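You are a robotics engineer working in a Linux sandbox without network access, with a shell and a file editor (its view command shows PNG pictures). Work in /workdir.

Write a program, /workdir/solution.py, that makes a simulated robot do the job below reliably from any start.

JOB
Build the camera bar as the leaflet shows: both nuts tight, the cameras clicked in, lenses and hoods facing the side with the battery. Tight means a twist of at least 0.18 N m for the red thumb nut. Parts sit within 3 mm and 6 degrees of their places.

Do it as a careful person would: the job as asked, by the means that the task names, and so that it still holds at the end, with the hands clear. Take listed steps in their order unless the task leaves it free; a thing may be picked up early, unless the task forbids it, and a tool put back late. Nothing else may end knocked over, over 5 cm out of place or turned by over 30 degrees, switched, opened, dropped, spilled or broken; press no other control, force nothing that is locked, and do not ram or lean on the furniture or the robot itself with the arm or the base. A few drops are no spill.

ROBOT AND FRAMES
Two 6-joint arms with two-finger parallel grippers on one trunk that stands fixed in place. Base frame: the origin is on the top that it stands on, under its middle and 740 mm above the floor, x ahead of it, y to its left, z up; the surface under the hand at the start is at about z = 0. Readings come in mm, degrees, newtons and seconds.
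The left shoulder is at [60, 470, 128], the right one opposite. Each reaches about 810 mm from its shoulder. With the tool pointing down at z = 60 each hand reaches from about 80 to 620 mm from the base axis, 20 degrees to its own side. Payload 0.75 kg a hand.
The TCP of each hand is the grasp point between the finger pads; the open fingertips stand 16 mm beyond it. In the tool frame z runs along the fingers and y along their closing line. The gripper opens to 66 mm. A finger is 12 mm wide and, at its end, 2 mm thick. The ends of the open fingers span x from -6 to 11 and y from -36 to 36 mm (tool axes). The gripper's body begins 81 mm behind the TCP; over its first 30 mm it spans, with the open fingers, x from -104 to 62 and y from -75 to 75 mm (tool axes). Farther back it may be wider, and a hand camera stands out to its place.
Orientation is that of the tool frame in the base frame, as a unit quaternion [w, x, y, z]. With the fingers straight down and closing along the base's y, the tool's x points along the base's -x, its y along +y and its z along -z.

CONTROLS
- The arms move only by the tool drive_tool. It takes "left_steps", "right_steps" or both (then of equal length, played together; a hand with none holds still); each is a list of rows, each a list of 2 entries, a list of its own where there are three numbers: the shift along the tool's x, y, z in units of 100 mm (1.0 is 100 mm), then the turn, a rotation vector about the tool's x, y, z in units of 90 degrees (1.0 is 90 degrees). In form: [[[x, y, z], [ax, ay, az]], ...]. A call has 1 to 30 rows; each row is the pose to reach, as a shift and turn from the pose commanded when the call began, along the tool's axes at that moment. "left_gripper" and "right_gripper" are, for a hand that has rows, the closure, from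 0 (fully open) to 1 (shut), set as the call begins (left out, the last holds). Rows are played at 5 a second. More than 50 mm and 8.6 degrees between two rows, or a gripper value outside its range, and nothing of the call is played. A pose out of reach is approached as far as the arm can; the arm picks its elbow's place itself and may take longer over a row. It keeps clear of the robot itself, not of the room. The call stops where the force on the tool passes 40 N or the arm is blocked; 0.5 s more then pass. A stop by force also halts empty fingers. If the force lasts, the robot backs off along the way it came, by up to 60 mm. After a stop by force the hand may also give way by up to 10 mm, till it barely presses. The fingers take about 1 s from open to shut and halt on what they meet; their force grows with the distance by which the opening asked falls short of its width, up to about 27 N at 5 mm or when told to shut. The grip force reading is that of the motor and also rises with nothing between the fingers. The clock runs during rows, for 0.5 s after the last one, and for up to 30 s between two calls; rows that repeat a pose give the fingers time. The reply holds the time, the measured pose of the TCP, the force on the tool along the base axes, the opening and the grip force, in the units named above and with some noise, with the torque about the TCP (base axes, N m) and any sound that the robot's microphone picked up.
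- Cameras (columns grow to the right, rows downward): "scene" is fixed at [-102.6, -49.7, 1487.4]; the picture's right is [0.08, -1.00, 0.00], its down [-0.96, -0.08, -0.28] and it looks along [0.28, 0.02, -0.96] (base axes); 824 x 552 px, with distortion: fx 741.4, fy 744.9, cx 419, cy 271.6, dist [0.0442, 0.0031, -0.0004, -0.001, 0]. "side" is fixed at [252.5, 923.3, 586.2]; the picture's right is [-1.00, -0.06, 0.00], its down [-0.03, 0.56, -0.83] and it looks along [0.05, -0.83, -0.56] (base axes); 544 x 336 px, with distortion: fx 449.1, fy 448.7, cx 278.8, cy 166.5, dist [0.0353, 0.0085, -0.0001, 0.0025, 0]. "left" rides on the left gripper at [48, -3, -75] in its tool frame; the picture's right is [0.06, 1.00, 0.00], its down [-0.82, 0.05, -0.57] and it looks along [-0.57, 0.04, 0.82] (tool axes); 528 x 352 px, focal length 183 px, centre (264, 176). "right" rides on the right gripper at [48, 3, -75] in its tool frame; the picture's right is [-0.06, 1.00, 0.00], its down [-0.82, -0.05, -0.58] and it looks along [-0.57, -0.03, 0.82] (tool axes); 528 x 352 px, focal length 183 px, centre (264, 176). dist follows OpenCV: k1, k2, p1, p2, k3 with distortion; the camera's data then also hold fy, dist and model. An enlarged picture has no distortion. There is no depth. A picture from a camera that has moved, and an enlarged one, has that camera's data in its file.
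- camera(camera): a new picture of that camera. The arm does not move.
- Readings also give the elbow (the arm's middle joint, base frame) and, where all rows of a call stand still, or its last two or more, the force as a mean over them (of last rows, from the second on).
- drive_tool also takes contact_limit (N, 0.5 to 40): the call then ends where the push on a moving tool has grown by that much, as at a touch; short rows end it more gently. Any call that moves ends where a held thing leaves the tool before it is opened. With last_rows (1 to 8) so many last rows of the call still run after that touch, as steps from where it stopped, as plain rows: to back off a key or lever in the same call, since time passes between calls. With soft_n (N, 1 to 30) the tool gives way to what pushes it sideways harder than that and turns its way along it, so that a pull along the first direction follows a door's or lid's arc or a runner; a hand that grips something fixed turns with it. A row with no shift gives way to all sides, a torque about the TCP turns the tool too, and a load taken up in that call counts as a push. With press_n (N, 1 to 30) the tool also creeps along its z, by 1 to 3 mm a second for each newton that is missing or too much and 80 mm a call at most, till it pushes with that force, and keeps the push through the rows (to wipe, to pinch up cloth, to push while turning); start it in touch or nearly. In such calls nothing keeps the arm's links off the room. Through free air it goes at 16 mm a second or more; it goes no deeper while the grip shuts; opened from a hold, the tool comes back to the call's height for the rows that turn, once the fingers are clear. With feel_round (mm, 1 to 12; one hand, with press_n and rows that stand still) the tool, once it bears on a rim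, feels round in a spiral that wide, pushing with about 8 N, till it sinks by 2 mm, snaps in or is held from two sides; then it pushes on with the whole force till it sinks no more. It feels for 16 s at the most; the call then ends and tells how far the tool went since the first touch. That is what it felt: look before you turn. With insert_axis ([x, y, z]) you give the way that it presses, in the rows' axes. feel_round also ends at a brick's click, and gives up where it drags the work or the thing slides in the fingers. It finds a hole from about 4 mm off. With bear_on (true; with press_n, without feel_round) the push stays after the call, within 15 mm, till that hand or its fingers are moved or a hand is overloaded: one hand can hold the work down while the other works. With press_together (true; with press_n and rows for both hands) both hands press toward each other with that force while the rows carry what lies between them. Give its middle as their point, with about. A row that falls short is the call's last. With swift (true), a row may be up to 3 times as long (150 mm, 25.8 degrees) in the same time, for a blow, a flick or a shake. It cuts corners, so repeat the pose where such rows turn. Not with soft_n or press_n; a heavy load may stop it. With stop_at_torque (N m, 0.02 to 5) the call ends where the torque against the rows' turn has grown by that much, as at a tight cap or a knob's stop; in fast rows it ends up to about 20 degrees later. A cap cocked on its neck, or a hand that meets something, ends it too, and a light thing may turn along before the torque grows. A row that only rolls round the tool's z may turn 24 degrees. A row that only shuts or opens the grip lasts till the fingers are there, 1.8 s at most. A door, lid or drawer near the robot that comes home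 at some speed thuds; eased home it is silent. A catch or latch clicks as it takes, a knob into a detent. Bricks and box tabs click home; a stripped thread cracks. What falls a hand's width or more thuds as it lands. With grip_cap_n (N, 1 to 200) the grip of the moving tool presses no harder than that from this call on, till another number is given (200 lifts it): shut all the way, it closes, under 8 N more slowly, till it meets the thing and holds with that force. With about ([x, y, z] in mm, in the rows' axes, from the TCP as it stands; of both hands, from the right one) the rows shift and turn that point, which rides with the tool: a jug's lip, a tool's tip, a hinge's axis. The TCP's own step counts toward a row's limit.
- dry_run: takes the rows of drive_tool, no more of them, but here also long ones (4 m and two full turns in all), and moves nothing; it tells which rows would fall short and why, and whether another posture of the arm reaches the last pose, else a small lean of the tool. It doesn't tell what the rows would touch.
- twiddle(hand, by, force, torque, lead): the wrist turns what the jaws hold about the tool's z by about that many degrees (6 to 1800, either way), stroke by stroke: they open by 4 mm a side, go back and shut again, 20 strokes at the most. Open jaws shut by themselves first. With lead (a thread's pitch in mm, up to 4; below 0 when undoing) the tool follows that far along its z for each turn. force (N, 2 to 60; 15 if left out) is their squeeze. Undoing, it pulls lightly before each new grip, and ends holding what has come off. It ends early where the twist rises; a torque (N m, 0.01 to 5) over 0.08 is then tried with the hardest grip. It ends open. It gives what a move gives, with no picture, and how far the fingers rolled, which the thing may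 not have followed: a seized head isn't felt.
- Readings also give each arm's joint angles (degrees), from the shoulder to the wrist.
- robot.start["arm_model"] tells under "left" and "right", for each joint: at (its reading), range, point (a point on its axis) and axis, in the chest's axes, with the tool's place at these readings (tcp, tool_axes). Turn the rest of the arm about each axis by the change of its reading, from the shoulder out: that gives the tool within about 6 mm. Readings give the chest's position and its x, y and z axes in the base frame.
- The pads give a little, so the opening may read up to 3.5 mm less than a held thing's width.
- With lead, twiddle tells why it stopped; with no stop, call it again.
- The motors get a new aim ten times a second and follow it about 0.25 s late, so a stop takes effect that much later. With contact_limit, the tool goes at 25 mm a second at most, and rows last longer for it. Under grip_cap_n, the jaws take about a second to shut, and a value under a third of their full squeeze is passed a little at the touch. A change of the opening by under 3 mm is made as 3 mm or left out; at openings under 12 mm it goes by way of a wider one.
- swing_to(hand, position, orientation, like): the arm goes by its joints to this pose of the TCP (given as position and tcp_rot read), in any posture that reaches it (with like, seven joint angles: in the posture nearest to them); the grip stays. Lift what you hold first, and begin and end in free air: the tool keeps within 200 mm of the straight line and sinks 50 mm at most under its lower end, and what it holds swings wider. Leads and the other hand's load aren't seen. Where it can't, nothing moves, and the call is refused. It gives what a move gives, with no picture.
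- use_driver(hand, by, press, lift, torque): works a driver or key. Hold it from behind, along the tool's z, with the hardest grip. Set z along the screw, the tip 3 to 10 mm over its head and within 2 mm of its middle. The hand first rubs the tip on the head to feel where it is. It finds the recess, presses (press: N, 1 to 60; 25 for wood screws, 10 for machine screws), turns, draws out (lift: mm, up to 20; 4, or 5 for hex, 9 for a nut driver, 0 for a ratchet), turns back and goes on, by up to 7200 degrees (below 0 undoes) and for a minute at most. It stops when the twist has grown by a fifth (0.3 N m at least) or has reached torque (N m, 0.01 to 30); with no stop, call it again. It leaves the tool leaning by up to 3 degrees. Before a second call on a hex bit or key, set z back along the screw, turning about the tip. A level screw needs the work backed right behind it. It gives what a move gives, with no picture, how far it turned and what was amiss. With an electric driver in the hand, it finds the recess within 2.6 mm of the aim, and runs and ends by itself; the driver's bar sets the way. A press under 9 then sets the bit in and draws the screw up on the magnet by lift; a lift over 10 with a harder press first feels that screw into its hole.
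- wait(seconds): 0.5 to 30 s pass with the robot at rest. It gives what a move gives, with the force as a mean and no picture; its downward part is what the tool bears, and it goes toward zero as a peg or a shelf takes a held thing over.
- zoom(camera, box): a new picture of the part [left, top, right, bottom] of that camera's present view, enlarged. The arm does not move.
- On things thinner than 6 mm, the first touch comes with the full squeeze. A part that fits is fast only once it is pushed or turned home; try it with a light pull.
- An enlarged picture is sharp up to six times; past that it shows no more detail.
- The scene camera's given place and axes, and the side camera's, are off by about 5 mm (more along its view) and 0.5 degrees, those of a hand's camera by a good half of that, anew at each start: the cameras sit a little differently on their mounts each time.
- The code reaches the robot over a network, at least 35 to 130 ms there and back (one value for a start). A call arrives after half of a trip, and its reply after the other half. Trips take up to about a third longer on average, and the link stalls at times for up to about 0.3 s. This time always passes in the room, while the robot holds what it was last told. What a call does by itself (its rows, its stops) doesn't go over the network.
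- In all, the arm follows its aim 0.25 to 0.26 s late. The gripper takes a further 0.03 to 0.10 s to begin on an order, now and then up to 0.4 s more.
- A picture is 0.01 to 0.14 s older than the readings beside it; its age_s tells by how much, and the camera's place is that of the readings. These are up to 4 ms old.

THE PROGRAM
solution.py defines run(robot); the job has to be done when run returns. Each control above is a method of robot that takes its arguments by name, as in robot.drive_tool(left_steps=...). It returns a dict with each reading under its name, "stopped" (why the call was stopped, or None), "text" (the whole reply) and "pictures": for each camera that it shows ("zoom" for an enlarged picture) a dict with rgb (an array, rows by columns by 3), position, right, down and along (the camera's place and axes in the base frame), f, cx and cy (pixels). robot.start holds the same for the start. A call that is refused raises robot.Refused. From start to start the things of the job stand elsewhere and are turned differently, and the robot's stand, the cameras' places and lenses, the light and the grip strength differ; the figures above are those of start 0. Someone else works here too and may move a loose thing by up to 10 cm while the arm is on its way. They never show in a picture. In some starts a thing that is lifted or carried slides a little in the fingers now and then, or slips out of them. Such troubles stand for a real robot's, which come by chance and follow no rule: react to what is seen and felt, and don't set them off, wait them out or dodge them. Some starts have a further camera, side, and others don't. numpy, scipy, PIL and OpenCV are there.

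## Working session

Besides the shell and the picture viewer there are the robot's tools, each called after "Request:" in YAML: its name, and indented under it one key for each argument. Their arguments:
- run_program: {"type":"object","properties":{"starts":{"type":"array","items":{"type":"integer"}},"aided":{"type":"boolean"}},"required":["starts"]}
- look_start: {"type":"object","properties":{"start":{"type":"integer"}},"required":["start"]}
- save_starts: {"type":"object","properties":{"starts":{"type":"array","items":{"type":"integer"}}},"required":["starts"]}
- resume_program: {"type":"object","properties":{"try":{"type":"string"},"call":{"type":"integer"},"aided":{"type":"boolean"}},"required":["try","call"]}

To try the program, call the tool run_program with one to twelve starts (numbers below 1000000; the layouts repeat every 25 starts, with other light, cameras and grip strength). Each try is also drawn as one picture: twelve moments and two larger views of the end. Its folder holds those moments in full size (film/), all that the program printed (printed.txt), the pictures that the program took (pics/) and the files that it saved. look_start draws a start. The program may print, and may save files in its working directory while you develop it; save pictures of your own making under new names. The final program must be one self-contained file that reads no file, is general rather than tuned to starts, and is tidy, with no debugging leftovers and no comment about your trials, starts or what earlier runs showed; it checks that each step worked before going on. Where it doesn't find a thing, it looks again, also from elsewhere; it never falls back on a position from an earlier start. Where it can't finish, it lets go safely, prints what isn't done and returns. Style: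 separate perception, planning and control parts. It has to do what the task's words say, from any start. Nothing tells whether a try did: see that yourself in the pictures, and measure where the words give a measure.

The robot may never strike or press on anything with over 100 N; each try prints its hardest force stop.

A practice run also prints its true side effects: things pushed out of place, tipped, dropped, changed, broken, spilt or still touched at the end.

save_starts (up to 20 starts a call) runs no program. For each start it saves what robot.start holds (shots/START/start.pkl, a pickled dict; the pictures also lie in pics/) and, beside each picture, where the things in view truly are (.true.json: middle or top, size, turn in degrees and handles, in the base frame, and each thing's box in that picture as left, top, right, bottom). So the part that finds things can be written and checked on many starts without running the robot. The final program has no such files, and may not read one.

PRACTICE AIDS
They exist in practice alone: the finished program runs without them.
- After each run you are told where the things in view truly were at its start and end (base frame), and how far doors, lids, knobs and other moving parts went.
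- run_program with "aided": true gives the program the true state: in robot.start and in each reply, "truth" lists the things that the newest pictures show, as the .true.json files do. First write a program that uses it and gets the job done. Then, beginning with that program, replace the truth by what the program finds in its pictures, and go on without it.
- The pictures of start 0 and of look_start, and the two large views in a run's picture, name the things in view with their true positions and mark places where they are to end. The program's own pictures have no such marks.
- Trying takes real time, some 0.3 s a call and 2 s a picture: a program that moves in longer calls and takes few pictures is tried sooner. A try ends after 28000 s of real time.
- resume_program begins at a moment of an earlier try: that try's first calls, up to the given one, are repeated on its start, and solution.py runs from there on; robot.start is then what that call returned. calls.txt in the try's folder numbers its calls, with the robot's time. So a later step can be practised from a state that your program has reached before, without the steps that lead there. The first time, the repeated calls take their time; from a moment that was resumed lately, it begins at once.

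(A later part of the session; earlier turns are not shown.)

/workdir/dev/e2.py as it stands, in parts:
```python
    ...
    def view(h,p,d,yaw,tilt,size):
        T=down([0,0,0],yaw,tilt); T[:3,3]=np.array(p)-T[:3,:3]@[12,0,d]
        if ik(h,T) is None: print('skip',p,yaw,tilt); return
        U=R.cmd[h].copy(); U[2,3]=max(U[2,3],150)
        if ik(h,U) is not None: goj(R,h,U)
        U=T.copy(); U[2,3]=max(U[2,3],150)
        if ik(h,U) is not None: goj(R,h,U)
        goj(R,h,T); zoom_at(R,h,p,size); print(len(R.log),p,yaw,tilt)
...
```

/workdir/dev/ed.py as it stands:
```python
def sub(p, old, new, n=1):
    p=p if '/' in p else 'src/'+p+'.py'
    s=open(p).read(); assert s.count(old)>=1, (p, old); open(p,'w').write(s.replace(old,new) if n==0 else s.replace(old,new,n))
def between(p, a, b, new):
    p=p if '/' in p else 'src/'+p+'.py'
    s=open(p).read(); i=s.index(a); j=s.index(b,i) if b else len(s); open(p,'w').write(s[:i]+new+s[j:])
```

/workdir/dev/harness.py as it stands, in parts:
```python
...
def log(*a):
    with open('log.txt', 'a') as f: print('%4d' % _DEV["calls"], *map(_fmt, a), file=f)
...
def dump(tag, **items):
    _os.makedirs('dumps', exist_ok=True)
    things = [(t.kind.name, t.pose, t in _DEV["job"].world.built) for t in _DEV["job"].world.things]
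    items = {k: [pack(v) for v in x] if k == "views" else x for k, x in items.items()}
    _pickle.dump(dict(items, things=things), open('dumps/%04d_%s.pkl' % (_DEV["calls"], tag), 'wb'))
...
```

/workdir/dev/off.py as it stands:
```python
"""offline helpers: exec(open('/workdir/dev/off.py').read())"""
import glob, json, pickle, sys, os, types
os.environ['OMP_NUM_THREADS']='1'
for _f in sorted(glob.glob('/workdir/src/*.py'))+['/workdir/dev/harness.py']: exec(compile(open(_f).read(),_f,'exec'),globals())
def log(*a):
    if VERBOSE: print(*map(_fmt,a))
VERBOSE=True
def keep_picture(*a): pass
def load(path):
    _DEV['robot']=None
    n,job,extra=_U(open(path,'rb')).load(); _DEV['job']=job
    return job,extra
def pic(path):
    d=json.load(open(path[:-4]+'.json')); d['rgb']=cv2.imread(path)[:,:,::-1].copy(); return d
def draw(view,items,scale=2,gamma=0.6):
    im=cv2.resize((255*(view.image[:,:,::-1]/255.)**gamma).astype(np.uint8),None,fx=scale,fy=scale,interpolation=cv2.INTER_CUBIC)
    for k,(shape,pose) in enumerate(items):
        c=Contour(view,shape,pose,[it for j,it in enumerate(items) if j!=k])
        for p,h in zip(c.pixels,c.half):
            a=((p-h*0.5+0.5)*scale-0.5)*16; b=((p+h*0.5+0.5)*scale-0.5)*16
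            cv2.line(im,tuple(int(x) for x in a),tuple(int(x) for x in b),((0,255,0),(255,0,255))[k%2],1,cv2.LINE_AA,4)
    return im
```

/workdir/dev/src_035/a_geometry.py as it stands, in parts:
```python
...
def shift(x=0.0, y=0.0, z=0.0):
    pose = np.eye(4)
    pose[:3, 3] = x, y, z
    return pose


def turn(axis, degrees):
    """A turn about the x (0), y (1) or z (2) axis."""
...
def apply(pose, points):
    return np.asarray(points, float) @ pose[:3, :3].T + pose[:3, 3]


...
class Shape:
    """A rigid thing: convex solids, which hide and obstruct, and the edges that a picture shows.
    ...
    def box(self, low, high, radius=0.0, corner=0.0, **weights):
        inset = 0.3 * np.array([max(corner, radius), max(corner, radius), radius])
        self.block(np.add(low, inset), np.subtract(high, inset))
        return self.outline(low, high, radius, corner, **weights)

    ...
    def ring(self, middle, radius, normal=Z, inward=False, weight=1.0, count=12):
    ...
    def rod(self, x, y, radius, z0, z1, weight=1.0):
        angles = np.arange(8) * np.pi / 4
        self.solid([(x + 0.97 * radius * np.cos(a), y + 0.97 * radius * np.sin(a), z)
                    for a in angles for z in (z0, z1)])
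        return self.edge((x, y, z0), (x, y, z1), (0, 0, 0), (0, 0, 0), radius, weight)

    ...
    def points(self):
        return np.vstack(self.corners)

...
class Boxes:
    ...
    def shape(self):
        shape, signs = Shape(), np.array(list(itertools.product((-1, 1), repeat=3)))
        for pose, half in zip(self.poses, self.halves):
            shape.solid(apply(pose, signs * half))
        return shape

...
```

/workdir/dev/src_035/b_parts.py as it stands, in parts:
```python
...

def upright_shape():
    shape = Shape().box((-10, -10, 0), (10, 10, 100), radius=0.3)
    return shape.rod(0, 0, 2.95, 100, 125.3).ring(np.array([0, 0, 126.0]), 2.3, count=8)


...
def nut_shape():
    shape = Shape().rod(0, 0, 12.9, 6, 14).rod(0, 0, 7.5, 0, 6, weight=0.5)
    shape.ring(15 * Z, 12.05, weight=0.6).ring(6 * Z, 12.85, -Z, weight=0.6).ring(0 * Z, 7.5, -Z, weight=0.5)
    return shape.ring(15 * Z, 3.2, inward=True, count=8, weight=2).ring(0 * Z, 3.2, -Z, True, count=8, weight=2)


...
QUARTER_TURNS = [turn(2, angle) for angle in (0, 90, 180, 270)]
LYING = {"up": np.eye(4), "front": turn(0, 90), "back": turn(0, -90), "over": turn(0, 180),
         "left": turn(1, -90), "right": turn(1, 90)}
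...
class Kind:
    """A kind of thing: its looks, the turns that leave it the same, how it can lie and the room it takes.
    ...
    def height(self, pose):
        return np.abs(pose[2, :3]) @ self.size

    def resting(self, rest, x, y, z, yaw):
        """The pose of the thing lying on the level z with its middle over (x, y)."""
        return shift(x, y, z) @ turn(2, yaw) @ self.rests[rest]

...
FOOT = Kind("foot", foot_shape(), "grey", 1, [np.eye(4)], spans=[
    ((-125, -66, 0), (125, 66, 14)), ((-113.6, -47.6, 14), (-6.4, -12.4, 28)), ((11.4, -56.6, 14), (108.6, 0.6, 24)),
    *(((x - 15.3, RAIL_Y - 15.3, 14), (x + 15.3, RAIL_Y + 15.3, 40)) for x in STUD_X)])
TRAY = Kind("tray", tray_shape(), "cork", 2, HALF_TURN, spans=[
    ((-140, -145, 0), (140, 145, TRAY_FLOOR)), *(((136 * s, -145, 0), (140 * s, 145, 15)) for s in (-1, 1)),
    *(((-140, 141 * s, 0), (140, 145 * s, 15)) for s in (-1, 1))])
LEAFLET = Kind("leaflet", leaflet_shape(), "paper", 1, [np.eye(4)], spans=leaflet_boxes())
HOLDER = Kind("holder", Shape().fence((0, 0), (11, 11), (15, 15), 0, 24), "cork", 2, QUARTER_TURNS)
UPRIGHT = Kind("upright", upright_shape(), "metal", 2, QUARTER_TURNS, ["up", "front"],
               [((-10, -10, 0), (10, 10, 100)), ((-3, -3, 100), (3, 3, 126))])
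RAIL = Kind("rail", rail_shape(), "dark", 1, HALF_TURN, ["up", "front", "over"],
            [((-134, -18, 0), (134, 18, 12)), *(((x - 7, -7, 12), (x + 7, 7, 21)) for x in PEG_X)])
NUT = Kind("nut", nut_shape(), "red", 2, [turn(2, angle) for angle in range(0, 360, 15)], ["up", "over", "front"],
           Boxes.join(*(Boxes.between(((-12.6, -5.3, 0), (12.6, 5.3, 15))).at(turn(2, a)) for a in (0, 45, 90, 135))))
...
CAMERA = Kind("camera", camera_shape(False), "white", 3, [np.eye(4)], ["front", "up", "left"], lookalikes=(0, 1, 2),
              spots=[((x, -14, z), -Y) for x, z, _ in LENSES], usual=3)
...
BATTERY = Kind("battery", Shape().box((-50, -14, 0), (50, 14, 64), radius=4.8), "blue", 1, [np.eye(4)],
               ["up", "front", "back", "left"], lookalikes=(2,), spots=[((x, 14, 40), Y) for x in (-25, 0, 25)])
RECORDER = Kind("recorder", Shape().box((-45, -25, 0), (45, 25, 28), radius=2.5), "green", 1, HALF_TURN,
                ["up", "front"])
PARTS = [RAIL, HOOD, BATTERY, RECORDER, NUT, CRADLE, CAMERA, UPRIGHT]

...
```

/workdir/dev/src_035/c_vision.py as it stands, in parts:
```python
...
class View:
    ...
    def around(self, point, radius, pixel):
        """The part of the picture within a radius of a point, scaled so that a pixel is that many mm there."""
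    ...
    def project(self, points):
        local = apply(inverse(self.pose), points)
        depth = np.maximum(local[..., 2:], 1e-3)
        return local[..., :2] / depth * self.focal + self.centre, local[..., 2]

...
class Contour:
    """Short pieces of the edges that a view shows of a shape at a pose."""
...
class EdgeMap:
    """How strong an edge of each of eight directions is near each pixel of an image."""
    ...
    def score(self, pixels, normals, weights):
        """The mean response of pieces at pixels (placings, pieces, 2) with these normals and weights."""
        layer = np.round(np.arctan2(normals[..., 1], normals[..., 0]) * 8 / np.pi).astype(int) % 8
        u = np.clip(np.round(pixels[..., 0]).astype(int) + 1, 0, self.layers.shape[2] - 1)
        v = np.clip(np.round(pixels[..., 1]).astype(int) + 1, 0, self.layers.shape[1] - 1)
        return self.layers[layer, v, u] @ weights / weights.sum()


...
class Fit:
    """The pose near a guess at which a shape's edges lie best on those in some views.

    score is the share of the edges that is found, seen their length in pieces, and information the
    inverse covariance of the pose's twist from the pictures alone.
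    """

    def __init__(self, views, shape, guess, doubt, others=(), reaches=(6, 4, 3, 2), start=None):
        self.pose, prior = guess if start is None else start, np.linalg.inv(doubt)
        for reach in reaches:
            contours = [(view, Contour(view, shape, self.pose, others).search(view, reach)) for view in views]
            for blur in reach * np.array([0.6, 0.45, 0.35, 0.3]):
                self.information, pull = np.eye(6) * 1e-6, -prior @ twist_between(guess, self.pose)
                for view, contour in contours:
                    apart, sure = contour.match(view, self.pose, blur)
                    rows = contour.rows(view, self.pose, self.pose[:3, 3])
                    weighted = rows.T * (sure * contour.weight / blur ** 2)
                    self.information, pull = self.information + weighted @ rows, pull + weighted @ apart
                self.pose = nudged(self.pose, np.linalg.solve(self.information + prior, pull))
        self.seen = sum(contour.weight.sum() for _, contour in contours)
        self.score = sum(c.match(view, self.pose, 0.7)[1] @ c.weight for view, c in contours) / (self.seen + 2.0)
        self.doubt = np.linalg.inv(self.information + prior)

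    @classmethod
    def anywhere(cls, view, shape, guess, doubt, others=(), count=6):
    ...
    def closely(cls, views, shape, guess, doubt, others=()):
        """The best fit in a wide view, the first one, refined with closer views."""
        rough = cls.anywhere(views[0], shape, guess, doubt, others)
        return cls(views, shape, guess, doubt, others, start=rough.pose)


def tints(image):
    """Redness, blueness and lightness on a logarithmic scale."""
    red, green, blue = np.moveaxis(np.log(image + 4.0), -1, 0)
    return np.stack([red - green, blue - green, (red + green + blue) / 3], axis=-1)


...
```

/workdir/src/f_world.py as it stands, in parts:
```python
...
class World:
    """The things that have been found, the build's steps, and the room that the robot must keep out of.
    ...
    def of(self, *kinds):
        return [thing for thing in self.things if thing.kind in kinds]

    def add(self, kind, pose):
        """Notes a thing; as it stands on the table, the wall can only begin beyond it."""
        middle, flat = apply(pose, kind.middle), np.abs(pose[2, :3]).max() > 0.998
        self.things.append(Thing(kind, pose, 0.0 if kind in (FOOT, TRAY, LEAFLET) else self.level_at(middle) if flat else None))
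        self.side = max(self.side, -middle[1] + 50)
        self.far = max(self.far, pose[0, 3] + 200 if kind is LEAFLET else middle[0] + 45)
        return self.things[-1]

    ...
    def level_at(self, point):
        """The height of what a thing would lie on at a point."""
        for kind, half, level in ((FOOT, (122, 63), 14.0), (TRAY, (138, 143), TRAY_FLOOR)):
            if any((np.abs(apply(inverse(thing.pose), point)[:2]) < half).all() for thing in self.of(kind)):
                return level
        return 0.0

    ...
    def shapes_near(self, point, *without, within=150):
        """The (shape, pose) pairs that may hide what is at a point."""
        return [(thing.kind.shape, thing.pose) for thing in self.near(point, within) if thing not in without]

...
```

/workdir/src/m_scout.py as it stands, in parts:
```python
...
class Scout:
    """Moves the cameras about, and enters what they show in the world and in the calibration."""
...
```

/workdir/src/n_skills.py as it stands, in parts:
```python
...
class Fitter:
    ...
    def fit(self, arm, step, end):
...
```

View /workdir/pics/v.png

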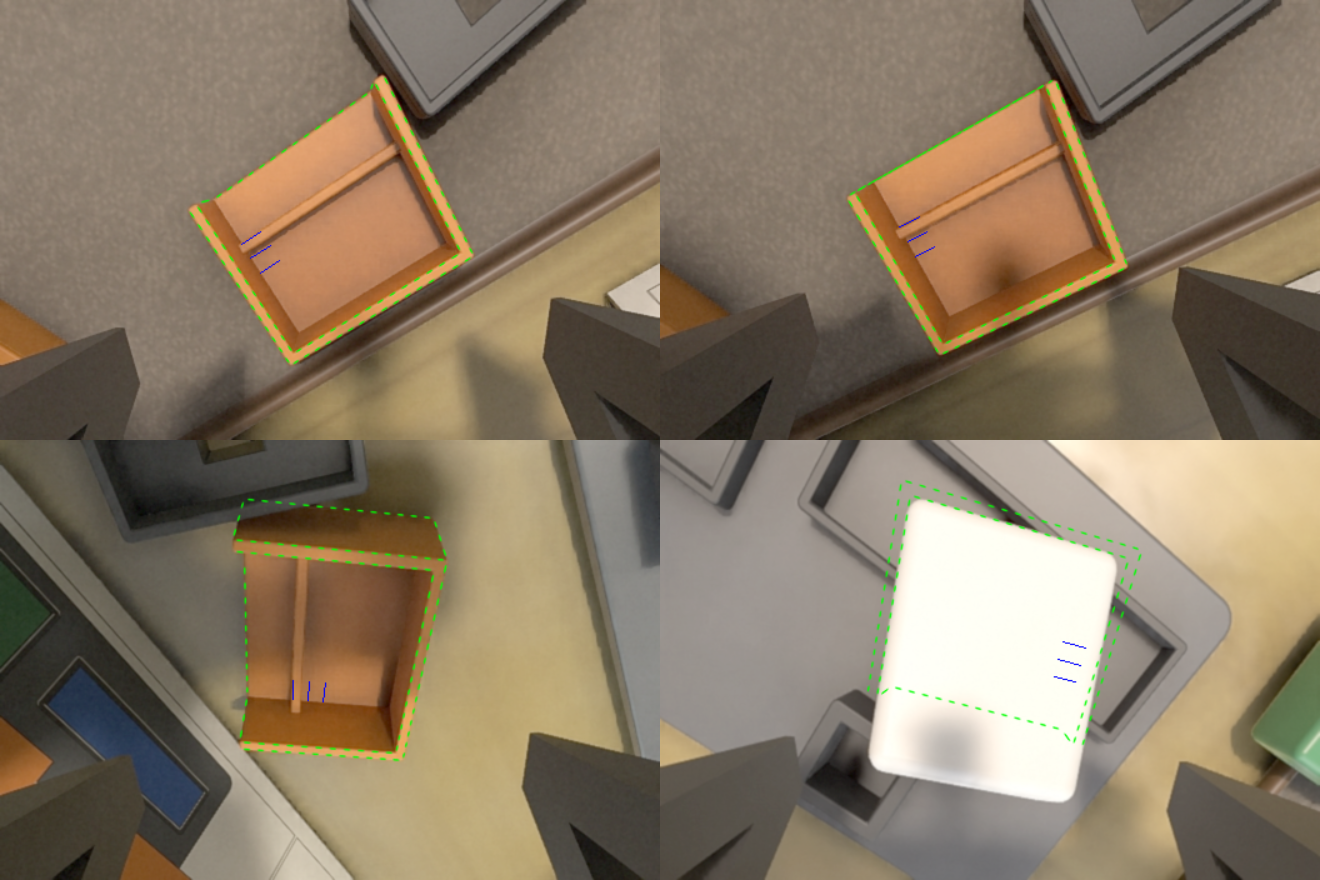

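```bash
cd /workdir && python3 - <<'EOF'
exec(open('dev/ed.py').read())
sub('c_vision', '''        self.doubt = np.linalg.inv(self.information + prior)

''', '''        self.doubt, self.merit = np.linalg.inv(self.information + prior), self.seen * (self.score - 0.45)

''')
sub('c_vision', '''    score is the share of the edges that is found, seen their length in pieces, and information the
    inverse covariance of the pose's twist from the pictures alone.
''', '''    score is the share of the edges that is found, seen their length in pieces, merit what speaks for the pose
    against other ways to lie, and information the inverse covariance of its twist from the pictures alone.
''')
sub('c_vision', '''def tints(image):''', '''def likely_ways(view, kind, base, others, askew):
    """Poses at which a kind lies in each of its ways near a point of a level, flat or askew; the likeliest first."""
    edges, reach, random = EdgeMap(view.image, 3), 10 + kind.size.max() / 7, np.random.default_rng(0)
    steps = np.arange(-reach, reach, 2.5)
    slides = np.array(list(itertools.product(steps, steps, (0, 12) if askew else (0,))))
    leans = [np.eye(4)] + askew * [turn(axis, angle) for axis in (0, 1) for angle in (-22, 22)]
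    found = []
    for rest, lean, yaws in itertools.product(kind.rests, leans, np.arange(0, 360, 10).reshape(2, -1)):
        tried = []
        for yaw in yaws:
            spin = turn(2, yaw) @ lean @ LYING[rest]
            pose = shift(*base + kind.height(spin) / 2 * Z) @ spin @ shift(*-kind.middle)
            contour = Contour(view, kind.shape, pose, others)
            some = random.permutation(len(contour.points))[:50]
            if len(some) > 5:
                pixels = view.project(apply(pose, contour.points[some]) + slides[:, None])[0]
                scores = edges.score(pixels, contour.normal[some], contour.weight[some])
                tried.append((scores.max(), shift(*slides[scores.argmax()]) @ pose))
        found += sorted(tried, key=lambda entry: -entry[0])[:1]
    return [pose for _, pose in sorted(found, key=lambda entry: -entry[0])]


def tints(image):''')
EOF
cat > dev/t28.py <<'EOF'
exec(open('/workdir/dev/off.py').read())
import time
KINDS={k.name:k for k in PARTS+[FOOT,TRAY,LEAFLET,HOLDER]}
NAMES = {"upright": "upright", "cradle": "camera cradle", "hood": "sun hood", "camera": "bar camera", "nut": "red thumb nut", "battery": "bar battery", "recorder": "green recorder"}
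fs=sorted(glob.glob('/workdir/runs/038_start*/dumps/*hand*'))
def world_of(d):
    w=World(None)
    for n,p,b in d['things']: w.add(KINDS[n],p)
    return w
def case(n):
    d=pickle.load(open(fs[n],'rb')); w=world_of(d); thing=w.things[d['index']]; kind=thing.kind
    es=[e for e in d['truth'] if e['name']==NAMES[kind.name]]
    e=min(es,key=lambda e:np.linalg.norm(thing.middle-e['centre'])) if es else None
    if e is None or np.linalg.norm((thing.middle-e['centre'])[:2])>25: return None
    wide,close=map(unpack,d['views'])
    c=np.array(e['centre'])+np.r_[np.random.default_rng(n).normal(0,5,2),0]
    base=np.r_[c[:2],w.level_at(c)]
    others=w.shapes_near(thing.middle,thing,*w.of(TRAY))
    views=[wide.around(base+10*Z,np.linalg.norm(kind.size)+30,0.6),close]
    return kind,e,views,base,others
def tilt_of(p): return np.degrees(np.arccos(np.clip(p[2,2],-1,1)))
def right(kind,e,p):
    t=tilt_of(p); dt=min(abs(t-e['tilt']),abs(180-t-e['tilt']) if kind in (CAMERA,BATTERY,RECORDER) else 999)
    return np.linalg.norm(apply(p,kind.middle)-e['centre']),dt
if __name__=='__main__':
    out={}
    for n in range(int(sys.argv[1]),len(fs),2):
        c=case(n)
        if c is None: continue
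        kind,e,views,base,others=c; t=time.time(); res=[]
        for askew,doubt in ((False,Scout.RESTING),(True,np.diag([4.0, 4.0, 6.0, 10.0, 10.0, 6.0])**2)):
            starts=likely_ways(views[0],kind,base,others,askew)[:14]
            fits=[Fit(views[:1],kind.shape,s,doubt,others,(7,5,3,2)) for s in starts]
            order=np.argsort([-f.merit for f in fits])[:5]
            for i in order:
                f=Fit(views,kind.shape,starts[i],doubt,others,start=fits[i].pose)
                res.append((askew,int(i),f.score,f.seen,f.merit,f.pose,*right(kind,e,f.pose)))
        out[n]=res
        s='%3d %-8s tilt %3d %4.1fs '%(n,kind.name,e['tilt'],time.time()-t)
        for a in (False,True):
            r=max([r for r in res if r[0]==a],key=lambda r:r[4]); s+='| #%2d %.2f %3.0f m%4.0f d%3.0f t%3.0f '%(r[1],r[2],r[3],r[4],r[6],r[7])
        print(s,flush=True)
    pickle.dump(out,open('/tmp/rec%s.pkl'%sys.argv[1],'wb'))
EOF
export OMP_NUM_THREADS=1; (python3 dev/t28.py 0 > /tmp/a.txt 2>&1 & python3 dev/t28.py 1 > /tmp/b.txt 2>&1; wait); sort -n /tmp/a.txt /tmp/b.txt
```

```text
  0 hood     tilt 180  4.5s | # 7 0.67 144 m  32 d 10 t  1 | # 0 0.85 159 m  64 d  0 t  0 
  1 hood     tilt 180  4.5s | # 0 0.67 150 m  33 d  9 t  0 | # 3 0.81 177 m  64 d  3 t 11 
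  2 cradle   tilt 180  2.9s | # 0 0.76  86 m  26 d  1 t  0 | # 1 0.76  86 m  27 d  1 t  2 
  3 cradle   tilt 180  3.1s | # 0 0.74  80 m  24 d  1 t  0 | #12 0.75  81 m  24 d  1 t  1 
  4 upright  tilt  94  2.9s | # 0 0.81 115 m  41 d  6 t  4 | # 1 0.84 116 m  45 d  2 t  5 
  5 upright  tilt  94  2.9s | # 1 0.81 111 m  40 d  7 t  4 | # 1 0.80 121 m  42 d 25 t  4 
  6 battery  tilt  90  4.4s | # 0 0.87  81 m  33 d  2 t  0 | # 0 0.87  81 m  34 d  2 t  0 
  7 battery  tilt  90  4.5s | # 3 0.86  78 m  32 d  1 t  0 | # 3 0.86  78 m  32 d  2 t  0 
  8 camera   tilt  90  2.0s | # 0 0.87  85 m  35 d  2 t  0 | # 7 0.87  85 m  35 d  2 t  0 
  9 camera   tilt  90  2.0s | # 0 0.87  86 m  36 d  2 t  0 | # 2 0.87  86 m  36 d  2 t  0 
 10 nut      tilt 180  2.3s | # 1 0.73  44 m  12 d  3 t180 | # 0 0.74  44 m  13 d  3 t177 
 11 nut      tilt 180  2.3s | # 1 0.75  39 m  12 d  3 t180 | #11 0.74  47 m  13 d  8 t  3 
 12 hood     tilt  90  3.2s | # 0 0.80 131 m  45 d  2 t  0 | # 0 0.80 131 m  46 d  2 t  1 
 13 hood     tilt  90  3.4s | # 0 0.78 141 m  47 d  2 t  0 | # 0 0.79 141 m  47 d  2 t  1 
 14 recorder tilt   0  2.0s | # 1 0.83 102 m  39 d  3 t  0 | # 1 0.83 102 m  39 d  3 t  1 
 15 recorder tilt   0  2.1s | # 1 0.84 101 m  40 d  3 t  0 | # 9 0.84 101 m  40 d  3 t  1 
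 16 cradle   tilt   0  3.5s | # 2 0.77 247 m  79 d  2 t  0 | # 3 0.77 247 m  80 d  2 t  1 
 17 cradle   tilt   0  3.6s | # 3 0.79 244 m  83 d  3 t  0 | # 4 0.79 244 m  84 d  3 t  1 
 20 battery  tilt 101  5.1s | # 0 0.59  46 m   7 d 19 t 11 | # 9 0.75  89 m  26 d 10 t  2 
 21 battery  tilt 101  4.8s | # 3 0.49  53 m   2 d 20 t 11 | # 2 0.59  89 m  12 d  2 t  7 
 22 hood     tilt 180  5.9s | # 0 0.85 160 m  64 d  3 t  0 | # 0 0.85 160 m  64 d  3 t  1 
 23 hood     tilt 180  5.7s | # 0 0.81 162 m  58 d  3 t  0 | # 0 0.81 162 m  58 d  3 t  1 
 24 upright  tilt  95  2.9s | # 0 0.82  90 m  34 d  2 t  5 | # 4 0.86  91 m  37 d  2 t  2 
 25 upright  tilt  95  2.8s | # 0 0.61 124 m  20 d  3 t  5 | # 3 0.80 122 m  43 d 27 t  8 
 26 hood     tilt 180  3.9s | # 2 0.87 152 m  63 d  2 t  0 | # 2 0.87 153 m  63 d  2 t  0 
 27 hood     tilt 180  3.8s | # 3 0.87 184 m  77 d  2 t  0 | # 3 0.87 157 m  65 d  2 t  0 
 28 camera   tilt  90  2.0s | # 0 0.81  83 m  30 d  3 t  0 | # 6 0.82  84 m  31 d  3 t  1 
 29 camera   tilt  90  2.0s | # 1 0.83  86 m  32 d  3 t  0 | # 2 0.83  86 m  32 d  3 t  1 
 30 cradle   tilt   0  3.7s | # 1 0.81 148 m  54 d  2 t  1 | # 6 0.82 148 m  55 d  3 t  1 
 31 cradle   tilt   0  3.7s | # 1 0.82 149 m  55 d  2 t  0 | # 6 0.83 149 m  56 d  3 t  1 
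 32 nut      tilt  90  2.7s | # 0 0.68  46 m  11 d  3 t  0 | # 1 0.73  47 m  13 d  5 t  1 
 33 nut      tilt  90  2.6s | # 0 0.66  47 m  10 d  3 t  0 | # 8 0.72  47 m  13 d  5 t  1 
 34 upright  tilt  90  2.1s | # 0 0.82 118 m  44 d  3 t  0 | # 9 0.80  87 m  31 d  4 t  1 
 35 upright  tilt  90  2.0s | # 1 0.79  88 m  30 d  3 t  0 | # 1 0.82  88 m  32 d  2 t  1 
 38 upright  tilt  83  2.6s | # 0 0.60 109 m  17 d 11 t  7 | # 4 0.74 110 m  33 d  6 t  1 
 39 upright  tilt  83  2.5s | # 1 0.66  87 m  18 d 34 t  7 | # 1 0.78 107 m  36 d  6 t  1 
 40 camera   tilt 101  2.1s | # 0 0.69  87 m  21 d  7 t 11 | # 8 0.83  89 m  33 d  5 t  3 
 41 camera   tilt 101  2.1s | # 0 0.66  88 m  18 d  6 t 11 | # 3 0.84  90 m  35 d  5 t  2 
 42 nut      tilt  42  1.8s | # 4 0.35  43 m  -4 d 13 t 48 | # 2 0.69  53 m  13 d  6 t  2 
 43 nut      tilt  42  1.8s | # 5 0.34  30 m  -3 d 11 t 48 | # 4 0.71  50 m  13 d  6 t  2 
 44 upright  tilt  88  2.3s | # 0 0.83 124 m  47 d  6 t  2 | # 0 0.83 127 m  48 d  6 t  1 
 45 upright  tilt  88  2.3s | # 1 0.83 120 m  46 d 31 t  2 | # 1 0.64 119 m  22 d 30 t  5 
 46 camera   tilt  90  1.9s | # 1 0.82  88 m  33 d  6 t  0 | # 7 0.82  88 m  33 d  6 t  1 
 47 camera   tilt  90  2.0s | # 1 0.83  89 m  33 d  6 t  0 | # 2 0.83  89 m  34 d  6 t  1 
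 48 hood     tilt   0  5.1s | # 1 0.87 102 m  43 d  5 t  0 | # 4 0.87 101 m  42 d  5 t  1 
 49 hood     tilt   0  5.4s | # 1 0.87 103 m  43 d  5 t  0 | # 3 0.87 103 m  43 d  5 t  1 
 50 nut      tilt   0  1.8s | # 1 0.78  41 m  14 d  5 t  0 | # 6 0.75  43 m  13 d  9 t  3 
 51 nut      tilt   0  1.7s | # 1 0.77  41 m  13 d  5 t  0 | # 2 0.79  45 m  15 d  5 t  2 
 52 cradle   tilt   0  3.7s | # 3 0.82 255 m  93 d  5 t  1 | #11 0.82 254 m  93 d  5 t  1 
 53 cradle   tilt   0  3.8s | # 2 0.80 247 m  87 d  5 t  0 | #10 0.81 247 m  88 d  5 t  1 
 54 hood     tilt 159  5.1s | # 5 0.75 158 m  47 d 13 t 69 | # 0 0.83 190 m  73 d  6 t  3 
 55 hood     tilt 159  5.5s | # 4 0.65  88 m  17 d 10 t 69 | # 5 0.84 195 m  76 d  6 t  2 
 58 upright  tilt  90  2.7s | # 0 0.75 104 m  31 d  8 t  1 | # 3 0.83 115 m  43 d  1 t  2 
 59 upright  tilt  90  2.7s | # 0 0.68 109 m  25 d  8 t  0 | # 7 0.82 121 m  45 d  1 t  3 
 60 cradle   tilt 180  2.3s | # 1 0.79 100 m  34 d  2 t  0 | # 1 0.79 100 m  34 d  2 t  1 
 61 camera   tilt   0  2.5s | # 1 0.84  72 m  28 d  2 t  0 | # 1 0.84  73 m  28 d  2 t  0 
 62 camera   tilt   0  2.5s | # 0 0.83  71 m  27 d  1 t  0 | # 1 0.83  71 m  27 d  2 t  0 
 63 upright  tilt  94  2.7s | # 0 0.70 112 m  28 d  4 t  4 | # 3 0.81 114 m  41 d  3 t  1 
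 64 upright  tilt  94  2.8s | # 0 0.75 111 m  33 d  4 t  4 | # 3 0.82 107 m  40 d  2 t  0 
 65 cradle   tilt   0  3.0s | # 2 0.79 242 m  83 d  2 t  0 | #12 0.80 242 m  84 d  2 t  1 
 66 cradle   tilt   0  3.1s | # 3 0.80 248 m  86 d  2 t  0 | # 4 0.80 248 m  87 d  2 t  1 
 67 hood     tilt  18  5.3s | # 3 0.47 151 m   3 d  6 t 17 | # 8 0.85 124 m  50 d  1 t  0 
 68 hood     tilt  18  5.5s | # 3 0.50  88 m   5 d  9 t 18 | # 1 0.84 126 m  49 d  1 t  0 
 69 recorder tilt  90  2.4s | # 1 0.85  80 m  32 d  2 t  0 | # 2 0.74  84 m  25 d  9 t  3 
 70 recorder tilt  90  2.5s | # 0 0.86  79 m  32 d  2 t  0 | # 1 0.83  75 m  29 d  3 t  0 
 71 cradle   tilt  14  3.7s | # 2 0.62 210 m  37 d  7 t 13 | # 8 0.80 198 m  69 d  1 t  0 
 72 cradle   tilt  14  3.8s | # 3 0.62 207 m  34 d  6 t 14 | #12 0.81 198 m  72 d  1 t  0 
 81 cradle   tilt   0  3.5s | # 0 0.84 220 m  85 d  2 t  0 | # 0 0.84 220 m  85 d  2 t  0 
 82 cradle   tilt   0  3.6s | # 1 0.83 221 m  84 d  2 t  0 | # 0 0.83 221 m  84 d  2 t  0 
 83 recorder tilt   7  2.1s | # 1 0.70 104 m  26 d  6 t  7 | # 5 0.86 106 m  43 d  2 t  0 
 84 recorder tilt   7  2.2s | # 0 0.65 105 m  21 d  6 t  7 | # 3 0.86 105 m  43 d  2 t  0 
 85 hood     tilt 180  5.1s | # 0 0.84 166 m  66 d  2 t  0 | #10 0.85 167 m  66 d  2 t  0 
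 86 hood     tilt 180  5.1s | # 0 0.84 168 m  66 d  2 t  0 | # 0 0.85 168 m  67 d  2 t  0 
 87 camera   tilt  73  2.4s | # 2 0.45  70 m   0 d 12 t 17 | # 3 0.86  93 m  38 d  2 t  0 
 88 camera   tilt  73  2.5s | # 4 0.49  71 m   3 d 12 t 17 | # 0 0.87  91 m  38 d  2 t  1 
 89 camera   tilt  82  1.8s | # 1 0.57  86 m  10 d  6 t  8 | # 3 0.86  89 m  36 d  3 t  0 
 90 camera   tilt  82  1.8s | # 0 0.58  88 m  12 d  4 t  8 | # 0 0.86  90 m  37 d  3 t  0 
 91 nut      tilt   0  2.0s | # 0 0.72  40 m  11 d  2 t  0 | # 5 0.75  42 m  12 d 10 t  6 
 92 nut      tilt   0  1.9s | # 1 0.75  43 m  13 d  1 t  0 | # 7 0.67  48 m  11 d  6 t  2 
 93 hood     tilt  14  6.4s | # 7 0.41 164 m  -6 d 11 t 76 | # 0 0.85 119 m  47 d  2 t  0 
 94 hood     tilt  14  6.3s | # 1 0.47 143 m   3 d  7 t 13 | # 1 0.86 120 m  49 d  1 t  0 
 95 cradle   tilt   0  2.6s | # 0 0.80 215 m  75 d  1 t  0 | # 1 0.80 215 m  75 d  1 t  1 
 96 cradle   tilt   0  2.4s | # 1 0.76 224 m  68 d  1 t  0 | # 0 0.76 224 m  68 d  1 t  1 
 99 hood     tilt  68  4.8s | #11 0.62 152 m  25 d 14 t 22 | # 3 0.85 123 m  49 d  3 t  0 
100 hood     tilt  68  4.4s | #10 0.57 158 m  19 d 14 t 22 | # 3 0.85 125 m  50 d  2 t  0 
101 nut      tilt  42  2.7s | # 2 0.32  43 m  -6 d  4 t 48 | # 0 0.59  42 m   6 d  3 t 77 
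102 nut      tilt  42  2.6s | # 2 0.37  41 m  -4 d  3 t 48 | # 0 0.58  40 m   5 d  4 t 79 
103 upright  tilt   0  2.5s | # 0 0.78  40 m  13 d  2 t  0 | # 1 0.82  39 m  15 d  4 t  1 
104 upright  tilt   0  2.3s | # 0 0.79  41 m  14 d  2 t  0 | # 1 0.82  40 m  15 d  4 t  1 
```

```bash
cd /workdir && cat > /tmp/v.py <<'EOF'
__name__='x'
exec(open('/workdir/dev/t28.py').read())
out={}
for i in (0,1): out.update(pickle.load(open('/tmp/rec%d.pkl'%i,'rb')))
ims=[]
for n in map(int,sys.argv[1:]):
    kind,e,views,base,others=case(n)
    r=max(out[n],key=lambda r:r[4]-2*r[0])
    print(n,[(int(x[0]),round(x[2],2),int(x[4]),int(x[6]),int(x[7])) for x in out[n]])
    v=views[1].around(np.array(e['centre']),np.linalg.norm(kind.size)/2+12,0.01)
    im=draw(v,[(kind.shape,r[5])],1); s=min(440/im.shape[1],400/im.shape[0]); im=cv2.resize(im,None,fx=s,fy=s); o=np.zeros((400,440,3),np.uint8); o[:im.shape[0],:im.shape[1]]=im; ims.append(o)
cv2.imwrite('pics/v.png',np.vstack([np.hstack(ims[:3]),np.hstack(ims[3:])]))
EOF
python3 /tmp/v.py 10 11 45 25 101 21
```

```text
10 [(0, np.float64(0.67), 11, 3, 0), (0, np.float64(0.67), 11, 3, 0), (0, np.float64(0.73), 12, 3, 179), (0, np.float64(0.73), 12, 3, 179), (0, np.float64(0.42), 0, 6, 90), (1, np.float64(0.69), 12, 3, 1), (1, np.float64(0.69), 12, 3, 1), (1, np.float64(0.67), 11, 5, 3), (1, np.float64(0.67), 11, 5, 3), (1, np.float64(0.74), 12, 2, 177)]
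11 [(0, np.float64(0.68), 11, 3, 0), (0, np.float64(0.68), 11, 3, 0), (0, np.float64(0.75), 11, 2, 179), (0, np.float64(0.75), 11, 2, 179), (0, np.float64(0.36), -2, 6, 90), (1, np.float64(0.74), 13, 8, 3), (1, np.float64(0.74), 13, 8, 3), (1, np.float64(0.7), 11, 7, 2), (1, np.float64(0.7), 11, 7, 2), (1, np.float64(0.72), 11, 2, 179)]
45 [(0, np.float64(0.83), 45, 31, 2), (0, np.float64(0.82), 45, 5, 1), (0, np.float64(0.4), -4, 50, 87), (0, np.float64(0.4), -4, 50, 87), (1, np.float64(0.61), 19, 4, 0), (1, np.float64(0.64), 22, 30, 5), (1, np.float64(0.62), 21, 6, 0), (1, np.float64(0.63), 21, 30, 4), (1, np.float64(0.61), 19, 29, 5)]
25 [(0, np.float64(0.61), 20, 3, 4), (0, np.float64(0.61), 19, 27, 5), (0, np.float64(0.28), -15, 53, 94), (0, np.float64(0.28), -15, 53, 94), (1, np.float64(0.74), 36, 2, 1), (1, np.float64(0.74), 36, 2, 1), (1, np.float64(0.83), 34, 2, 2), (1, np.float64(0.8), 42, 26, 7), (1, np.float64(0.7), 31, 26, 7)]
101 [(0, np.float64(0.32), -5, 4, 47), (0, np.float64(0.33), -5, 4, 48), (0, np.float64(0.28), -8, 5, 41), (0, np.float64(0.28), -8, 5, 41), (0, np.float64(0.31), -8, 4, 137), (1, np.float64(0.59), 6, 2, 77), (1, np.float64(0.37), -3, 6, 19), (1, np.float64(0.38), -3, 2, 109), (1, np.float64(0.38), -3, 2, 109), (1, np.float64(0.38), -3, 2, 109)]
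21 [(0, np.float64(0.49), 2, 19, 10), (0, np.float64(0.49), 2, 19, 10), (0, np.float64(0.41), -2, 3, 78), (0, np.float64(0.41), -2, 3, 78), (0, np.float64(0.3), -8, 20, 10), (1, np.float64(0.59), 12, 1, 6), (1, np.float64(0.58), 11, 1, 6), (1, np.float64(0.58), 11, 1, 6), (1, np.float64(0.59), 10, 12, 4), (1, np.float64(0.59), 9, 12, 4)]
```

View /workdir/pics/v.png

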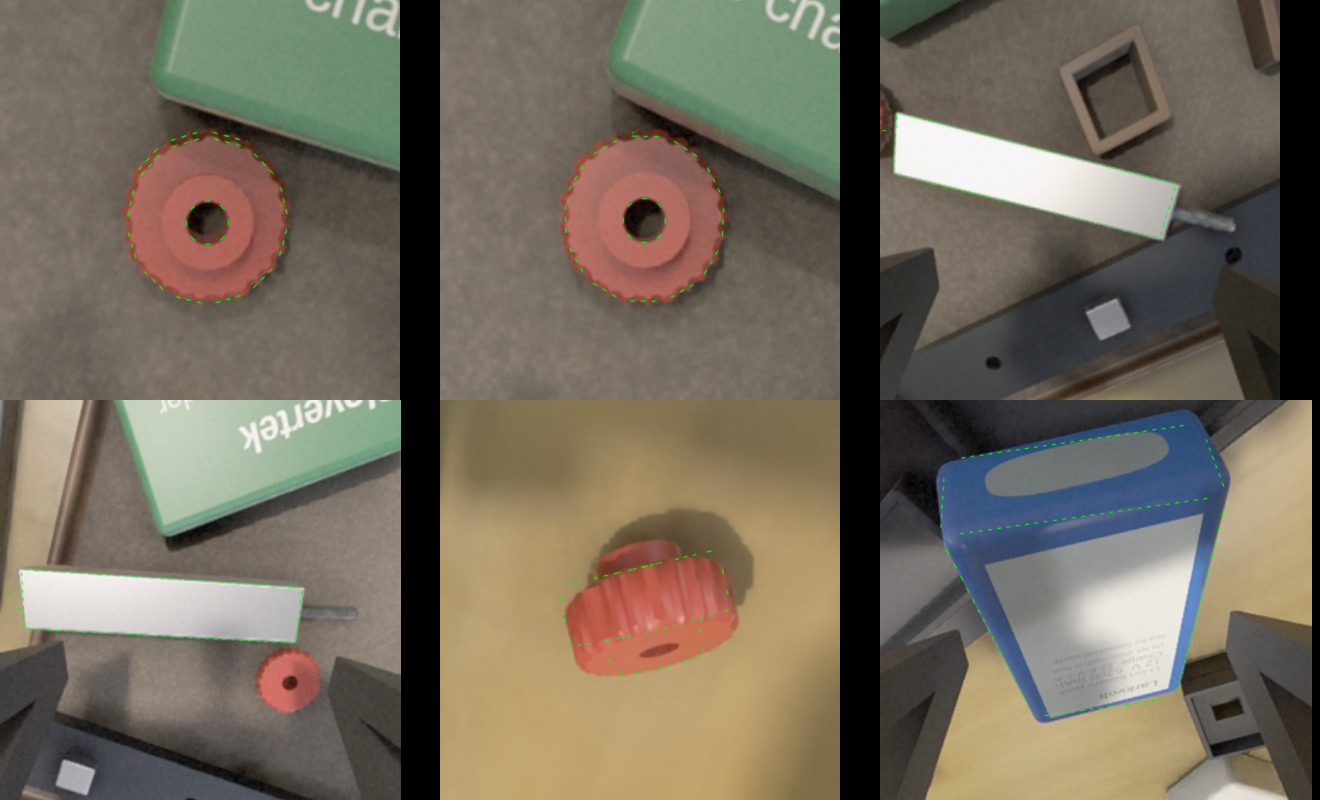

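```bash
cd /workdir && python3 - <<'EOF'
exec(open('dev/ed.py').read())
sub('b_parts', ".ring(0 * Z, 7.5, -Z, weight=0.5)", ".ring(0 * Z, 7.5, -Z, weight=1.2)")
between('c_vision', 'def likely_ways(view, kind, base, others, askew):', 'def tints(image):', '''class Lie:
    """How a loose thing lies in some views: the fit of its shape, and whether that is flat on its level or askew."""

    FLAT = np.diag([4.0, 4.0, 0.6, 0.25, 0.25, 4.0]) ** 2
    ASKEW = np.diag([4.0, 4.0, 6.0, 10.0, 10.0, 6.0]) ** 2

    def __init__(self, views, kind, guess, flat, others):
        self.views, self.kind, self.others, self.flat = views, kind, others, flat
        self.fit = Fit.closely(views, kind.shape, guess, self.FLAT if flat else self.ASKEW / 4, others)

    def reconsider(self, level):
        """Tries all ways in which the thing could lie there, and takes one that suits clearly better."""
        base = np.r_[apply(self.fit.pose, self.kind.middle)[:2], level]
        for flat, doubt in ((True, self.FLAT), (False, self.ASKEW)):
            starts = self.likely_ways(base, flat)[:14]
            rough = [Fit(self.views[:1], self.kind.shape, start, doubt, self.others, (7, 5, 3, 2)) for start in starts]
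            fits = [Fit(self.views, self.kind.shape, starts[k], doubt, self.others, start=rough[k].pose)
                    for k in np.argsort([-fit.merit for fit in rough])[:5]]
            best = max(fits, key=lambda fit: fit.merit, default=self.fit)
            log("  reconsidered", flat, self.fit.score, self.fit.merit, best.score, best.merit, best.pose[2, :3])  # DEV
            if best.merit > self.fit.merit + 1.5 + 0.02 * best.seen:
                self.fit, self.flat = best, flat
        if self.kind is UPRIGHT:
            ends = (self.fit.pose, self.fit.pose @ shift(z=100) @ turn(0, 180))
            self.fit.pose = max(ends, key=lambda pose: Fit(self.views, STUD, pose, self.FLAT / 400, self.others, (3,)).merit)

    def likely_ways(self, base, flat):
        """For each way to lie and each half turn, the pose near a point that suits the wide view best, in their order."""
        view, kind, random = self.views[0], self.kind, np.random.default_rng(0)
        edges, reach = EdgeMap(view.image, 3), min(10 + kind.size.max() / 7, 28)
        slides = np.array(list(itertools.product(*[np.arange(-reach, reach, 2.5)] * 2, (0,) if flat else (0, 12))))
        leans = [np.eye(4)] + [turn(axis, angle) for axis in (0, 1) for angle in (-22, 22, 45) if not flat]
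        found = []
        for rest, lean, yaws in itertools.product(kind.rests, leans, np.arange(0, 360, 10).reshape(2, -1)):
            tried = []
            for spin in (turn(2, yaw) @ lean @ LYING[rest] for yaw in yaws):
                pose = shift(*base + kind.height(spin) / 2 * Z) @ spin @ shift(*-kind.middle)
                contour = Contour(view, kind.shape, pose, self.others)
                some = random.permutation(len(contour.points))[:50]
                if len(some) > 5:
                    pixels = view.project(apply(pose, contour.points[some]) + slides[:, None])[0]
                    scores = edges.score(pixels, contour.normal[some], contour.weight[some])
                    tried.append((scores.max(), shift(*slides[scores.argmax()]) @ pose))
            found += sorted(tried, key=lambda entry: -entry[0])[:1]
        return [pose for _, pose in sorted(found, key=lambda entry: -entry[0])]


''')
sub('b_parts', '''def upright_shape():
    shape = Shape().box((-10, -10, 0), (10, 10, 100), radius=0.3)
    return shape.rod(0, 0, 2.95, 100, 125.3).ring(np.array([0, 0, 126.0]), 2.3, count=8)
''', '''def stud_shape():
    return Shape().rod(0, 0, 2.95, 100, 125.3).ring(np.array([0, 0, 126.0]), 2.3, count=8)
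''')
sub('b_parts', 'UPRIGHT = Kind("upright", upright_shape(), ', 'STUD = stud_shape()\nUPRIGHT = Kind("upright", stud_shape().box((-10, -10, 0), (10, 10, 100), radius=0.3), ')
sub('b_parts', '''"metal", 2, QUARTER_TURNS, ["up", "front"],
               [((-10''', '''"metal", 2, QUARTER_TURNS,
               ["up", "front"], [((-10''')
EOF
cat > dev/t29.py <<'EOF'
_n=__name__; __name__='x'
exec(open('/workdir/dev/t28.py').read())
VERBOSE=False
out={}
for n in range(int(sys.argv[1]),len(fs),2):
    c=case(n)
    if c is None or len(sys.argv)>2 and c[0].name not in sys.argv[2:]: continue
    kind,e,views,base,others=c; t=time.time()
    lie=Lie(views,kind,kind.resting('up',*base,17.),True,others); lie.reconsider(base[2]); f=lie.fit
    out[n]=(f.pose,lie.flat,f.score); d,dt=right(kind,e,f.pose)
    print('%3d %-8s tilt %3d %4.1fs flat %d %.2f d%3.0f t%3.0f %s'%(n,kind.name,e['tilt'],time.time()-t,lie.flat,f.score,d,dt,'  <<<' if d>7 or dt>7 else ''),flush=True)
if len(sys.argv)==2: pickle.dump(out,open('/tmp/lie%s.pkl'%sys.argv[1],'wb'))
EOF
export OMP_NUM_THREADS=1; (python3 dev/t29.py 0 > /tmp/a.txt 2>&1 & python3 dev/t29.py 1 > /tmp/b.txt 2>&1; wait); sort -n /tmp/a.txt /tmp/b.txt | grep -E "<<<|nut|upright|Error|line"; cat /tmp/a.txt /tmp/b.txt | wc -l
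```

```text
  0 hood     tilt 180  5.7s flat 0 0.82 d  3 t 10   <<<
  1 hood     tilt 180  5.3s flat 0 0.81 d  2 t  8   <<<
  4 upright  tilt  94  3.8s flat 1 0.81 d  6 t  4 
  5 upright  tilt  94  3.4s flat 0 0.84 d  2 t  4 
 10 nut      tilt 180  3.2s flat 1 0.74 d  3 t180   <<<
 11 nut      tilt 180  2.9s flat 1 0.76 d  3 t180   <<<
 20 battery  tilt 101  6.4s flat 0 0.75 d 10 t  2   <<<
 21 battery  tilt 101  6.2s flat 0 0.65 d 15 t  2   <<<
 24 upright  tilt  95  3.5s flat 1 0.82 d  2 t  5 
 25 upright  tilt  95  3.7s flat 0 0.74 d  2 t  2 
 32 nut      tilt  90  4.2s flat 1 0.66 d  3 t  0 
 33 nut      tilt  90  4.0s flat 1 0.62 d  3 t  0 
 34 upright  tilt  90  3.3s flat 1 0.83 d  3 t  0 
 35 upright  tilt  90  3.2s flat 1 0.79 d  3 t  0 
 38 upright  tilt  83  4.0s flat 0 0.74 d 31 t 13   <<<
 39 upright  tilt  83  4.1s flat 0 0.78 d  6 t  1 
 42 nut      tilt  42  3.0s flat 0 0.72 d  7 t  3 
 43 nut      tilt  42  2.9s flat 0 0.71 d  7 t  2 
 44 upright  tilt  88  3.5s flat 1 0.83 d  6 t  2 
 45 upright  tilt  88  3.5s flat 1 0.82 d 30 t  2   <<<
 50 nut      tilt   0  2.4s flat 1 0.80 d  5 t  0 
 51 nut      tilt   0  2.3s flat 1 0.80 d  5 t  0 
 58 upright  tilt  90  3.7s flat 0 0.83 d  1 t  2 
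 59 upright  tilt  90  3.8s flat 0 0.83 d  1 t  3 
 63 upright  tilt  94  3.8s flat 0 0.81 d  3 t  1 
 64 upright  tilt  94  4.1s flat 0 0.83 d  2 t  0 
 91 nut      tilt   0  2.3s flat 1 0.72 d  2 t  0 
 92 nut      tilt   0  2.2s flat 1 0.75 d  1 t  0 
101 nut      tilt  42  3.6s flat 0 0.67 d  1 t  0 
102 nut      tilt  42  3.7s flat 0 0.67 d  2 t  0 
103 upright  tilt   0  3.4s flat 1 0.78 d  2 t  0 
104 upright  tilt   0  3.3s flat 1 0.79 d  2 t  0 
89
```

```bash
cd /workdir && python3 - <<'EOF'
exec(open('dev/ed.py').read())
sub('c_vision', '''        if self.kind is UPRIGHT:
            ends = (self.fit.pose, self.fit.pose @ shift(z=100) @ turn(0, 180))
            self.fit.pose = max(ends, key=lambda pose: Fit(self.views, STUD, pose, self.FLAT / 400, self.others, (3,)).merit)
''', '''        if self.kind in ENDS:
            end, length = ENDS[self.kind]
            fits = [Fit(self.views, self.kind.shape, pose, self.FLAT / 4, self.others)
                    for pose in (self.fit.pose, self.fit.pose @ shift(z=length) @ turn(0, 180))]
            merits = [Fit(self.views, end, fit.pose, self.FLAT / 25, (), (4, 2)).merit for fit in fits]
            log("  ends", fits[0].score, fits[1].score, *merits)  # DEV
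            if fits[1].score > fits[0].score - 0.15 and merits[1] > merits[0] + 0.5:
                self.fit = fits[1]
''')
sub('b_parts', 'STUD = stud_shape()\n', '')
sub('b_parts', '''PARTS = [RAIL,''', '''# What tells the ends of a kind apart, and the length of the body that is much the same both ways round.
ENDS = {UPRIGHT: (stud_shape(), 100.0), NUT: (Shape().ring(0 * Z, 7.5, -Z), 15.0)}
PARTS = [RAIL,''')
sub('b_parts', ".ring(0 * Z, 7.5, -Z, weight=1.2)", ".ring(0 * Z, 7.5, -Z, weight=0.5)")
EOF
sed -i 's/^VERBOSE=False/VERBOSE=False\n_l=log\ndef log(*a):\n    if a[0]=="  ends": print("      ",*map(_fmt,a),end=" ")/' dev/t29.py
export OMP_NUM_THREADS=1; (python3 dev/t29.py 0 nut upright > /tmp/a.txt 2>&1 & python3 dev/t29.py 1 nut upright > /tmp/b.txt 2>&1; wait); cat /tmp/a.txt /tmp/b.txt | sort -k7,7 -k6,6n | cut -c8-
```

```text
  ends 0.75 0.67 -0.97 0.15  10 nut      tilt 180  3.4s flat 1 0.67 d  3 t  0 
  ends 0.76 0.66 -0.00 0.87  11 nut      tilt 180  3.2s flat 1 0.66 d  3 t  0 
  ends 0.68 0.40 1.16 -4.33  32 nut      tilt  90  4.4s flat 1 0.68 d  3 t  0 
  ends 0.67 0.39 0.24 -4.13  33 nut      tilt  90  4.5s flat 1 0.66 d  3 t  0 
  ends 0.71 0.40 0.83 -7.30  42 nut      tilt  42  2.8s flat 0 0.72 d  7 t  3 
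  ends 0.73 0.38 -0.47 -7.18  43 nut      tilt  42  2.7s flat 0 0.73 d  6 t  2 
  ends 0.80 0.61 -0.00 -7.98  50 nut      tilt   0  2.7s flat 1 0.80 d  5 t  0 
  ends 0.78 0.61 -0.00 -8.27  51 nut      tilt   0  2.4s flat 1 0.80 d  5 t  0 
  ends 0.72 0.57 -0.64 -6.76  91 nut      tilt   0  3.1s flat 1 0.72 d  2 t  0 
  ends 0.72 0.62 -1.77 -5.30  92 nut      tilt   0  2.6s flat 1 0.75 d  1 t  0 
  ends 0.70 0.40 1.00 -4.10 101 nut      tilt  42  4.1s flat 0 0.71 d  4 t  1 
  ends 0.69 0.38 0.76 0.72 102 nut      tilt  42  3.8s flat 0 0.69 d  5 t  1 
  ends 0.81 0.75 -0.41 -4.24   4 upright  tilt  94  4.3s flat 1 0.81 d  6 t  4 
  ends 0.83 0.77 0.44 -4.27   5 upright  tilt  94  4.1s flat 0 0.84 d  2 t  4 
  ends 0.82 0.80 0.97 -3.16  24 upright  tilt  95  4.9s flat 1 0.82 d  2 t  5 
  ends 0.74 0.70 1.20 -3.37  25 upright  tilt  95  4.2s flat 0 0.74 d  2 t  2 
  ends 0.81 0.79 -1.47 1.13  34 upright  tilt  90  3.2s flat 1 0.79 d  3 t  0 
  ends 0.79 0.81 -0.15 -1.89  35 upright  tilt  90  3.2s flat 1 0.79 d  3 t  0 
  ends 0.75 0.78 0.41 -0.00  38 upright  tilt  83  3.9s flat 0 0.74 d  6 t  1 
  ends 0.78 0.82 0.59 -0.00  39 upright  tilt  83  3.9s flat 0 0.78 d  6 t  1 
  ends 0.80 0.82 0.78 -2.74  44 upright  tilt  88  3.8s flat 1 0.83 d  6 t  2 
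  ends 0.79 0.82 -1.49 -2.15  45 upright  tilt  88  3.6s flat 1 0.82 d  6 t  2 
  ends 0.83 0.77 -0.40 -2.76  58 upright  tilt  90  4.3s flat 0 0.83 d  1 t  2 
  ends 0.83 0.77 0.99 -3.26  59 upright  tilt  90  4.0s flat 0 0.83 d  1 t  3 
  ends 0.81 0.82 1.63 -0.62  63 upright  tilt  94  4.9s flat 0 0.81 d  3 t  1 
  ends 0.83 0.85 1.21 -0.00  64 upright  tilt  94  4.8s flat 0 0.83 d  2 t  0 
  ends 0.79 0.74 1.32 -0.04 103 upright  tilt   0  3.3s flat 1 0.78 d  2 t  0 
  ends 0.80 0.76 1.29 -0.08 104 upright  tilt   0  3.5s flat 1 0.79 d  2 t  0 
```

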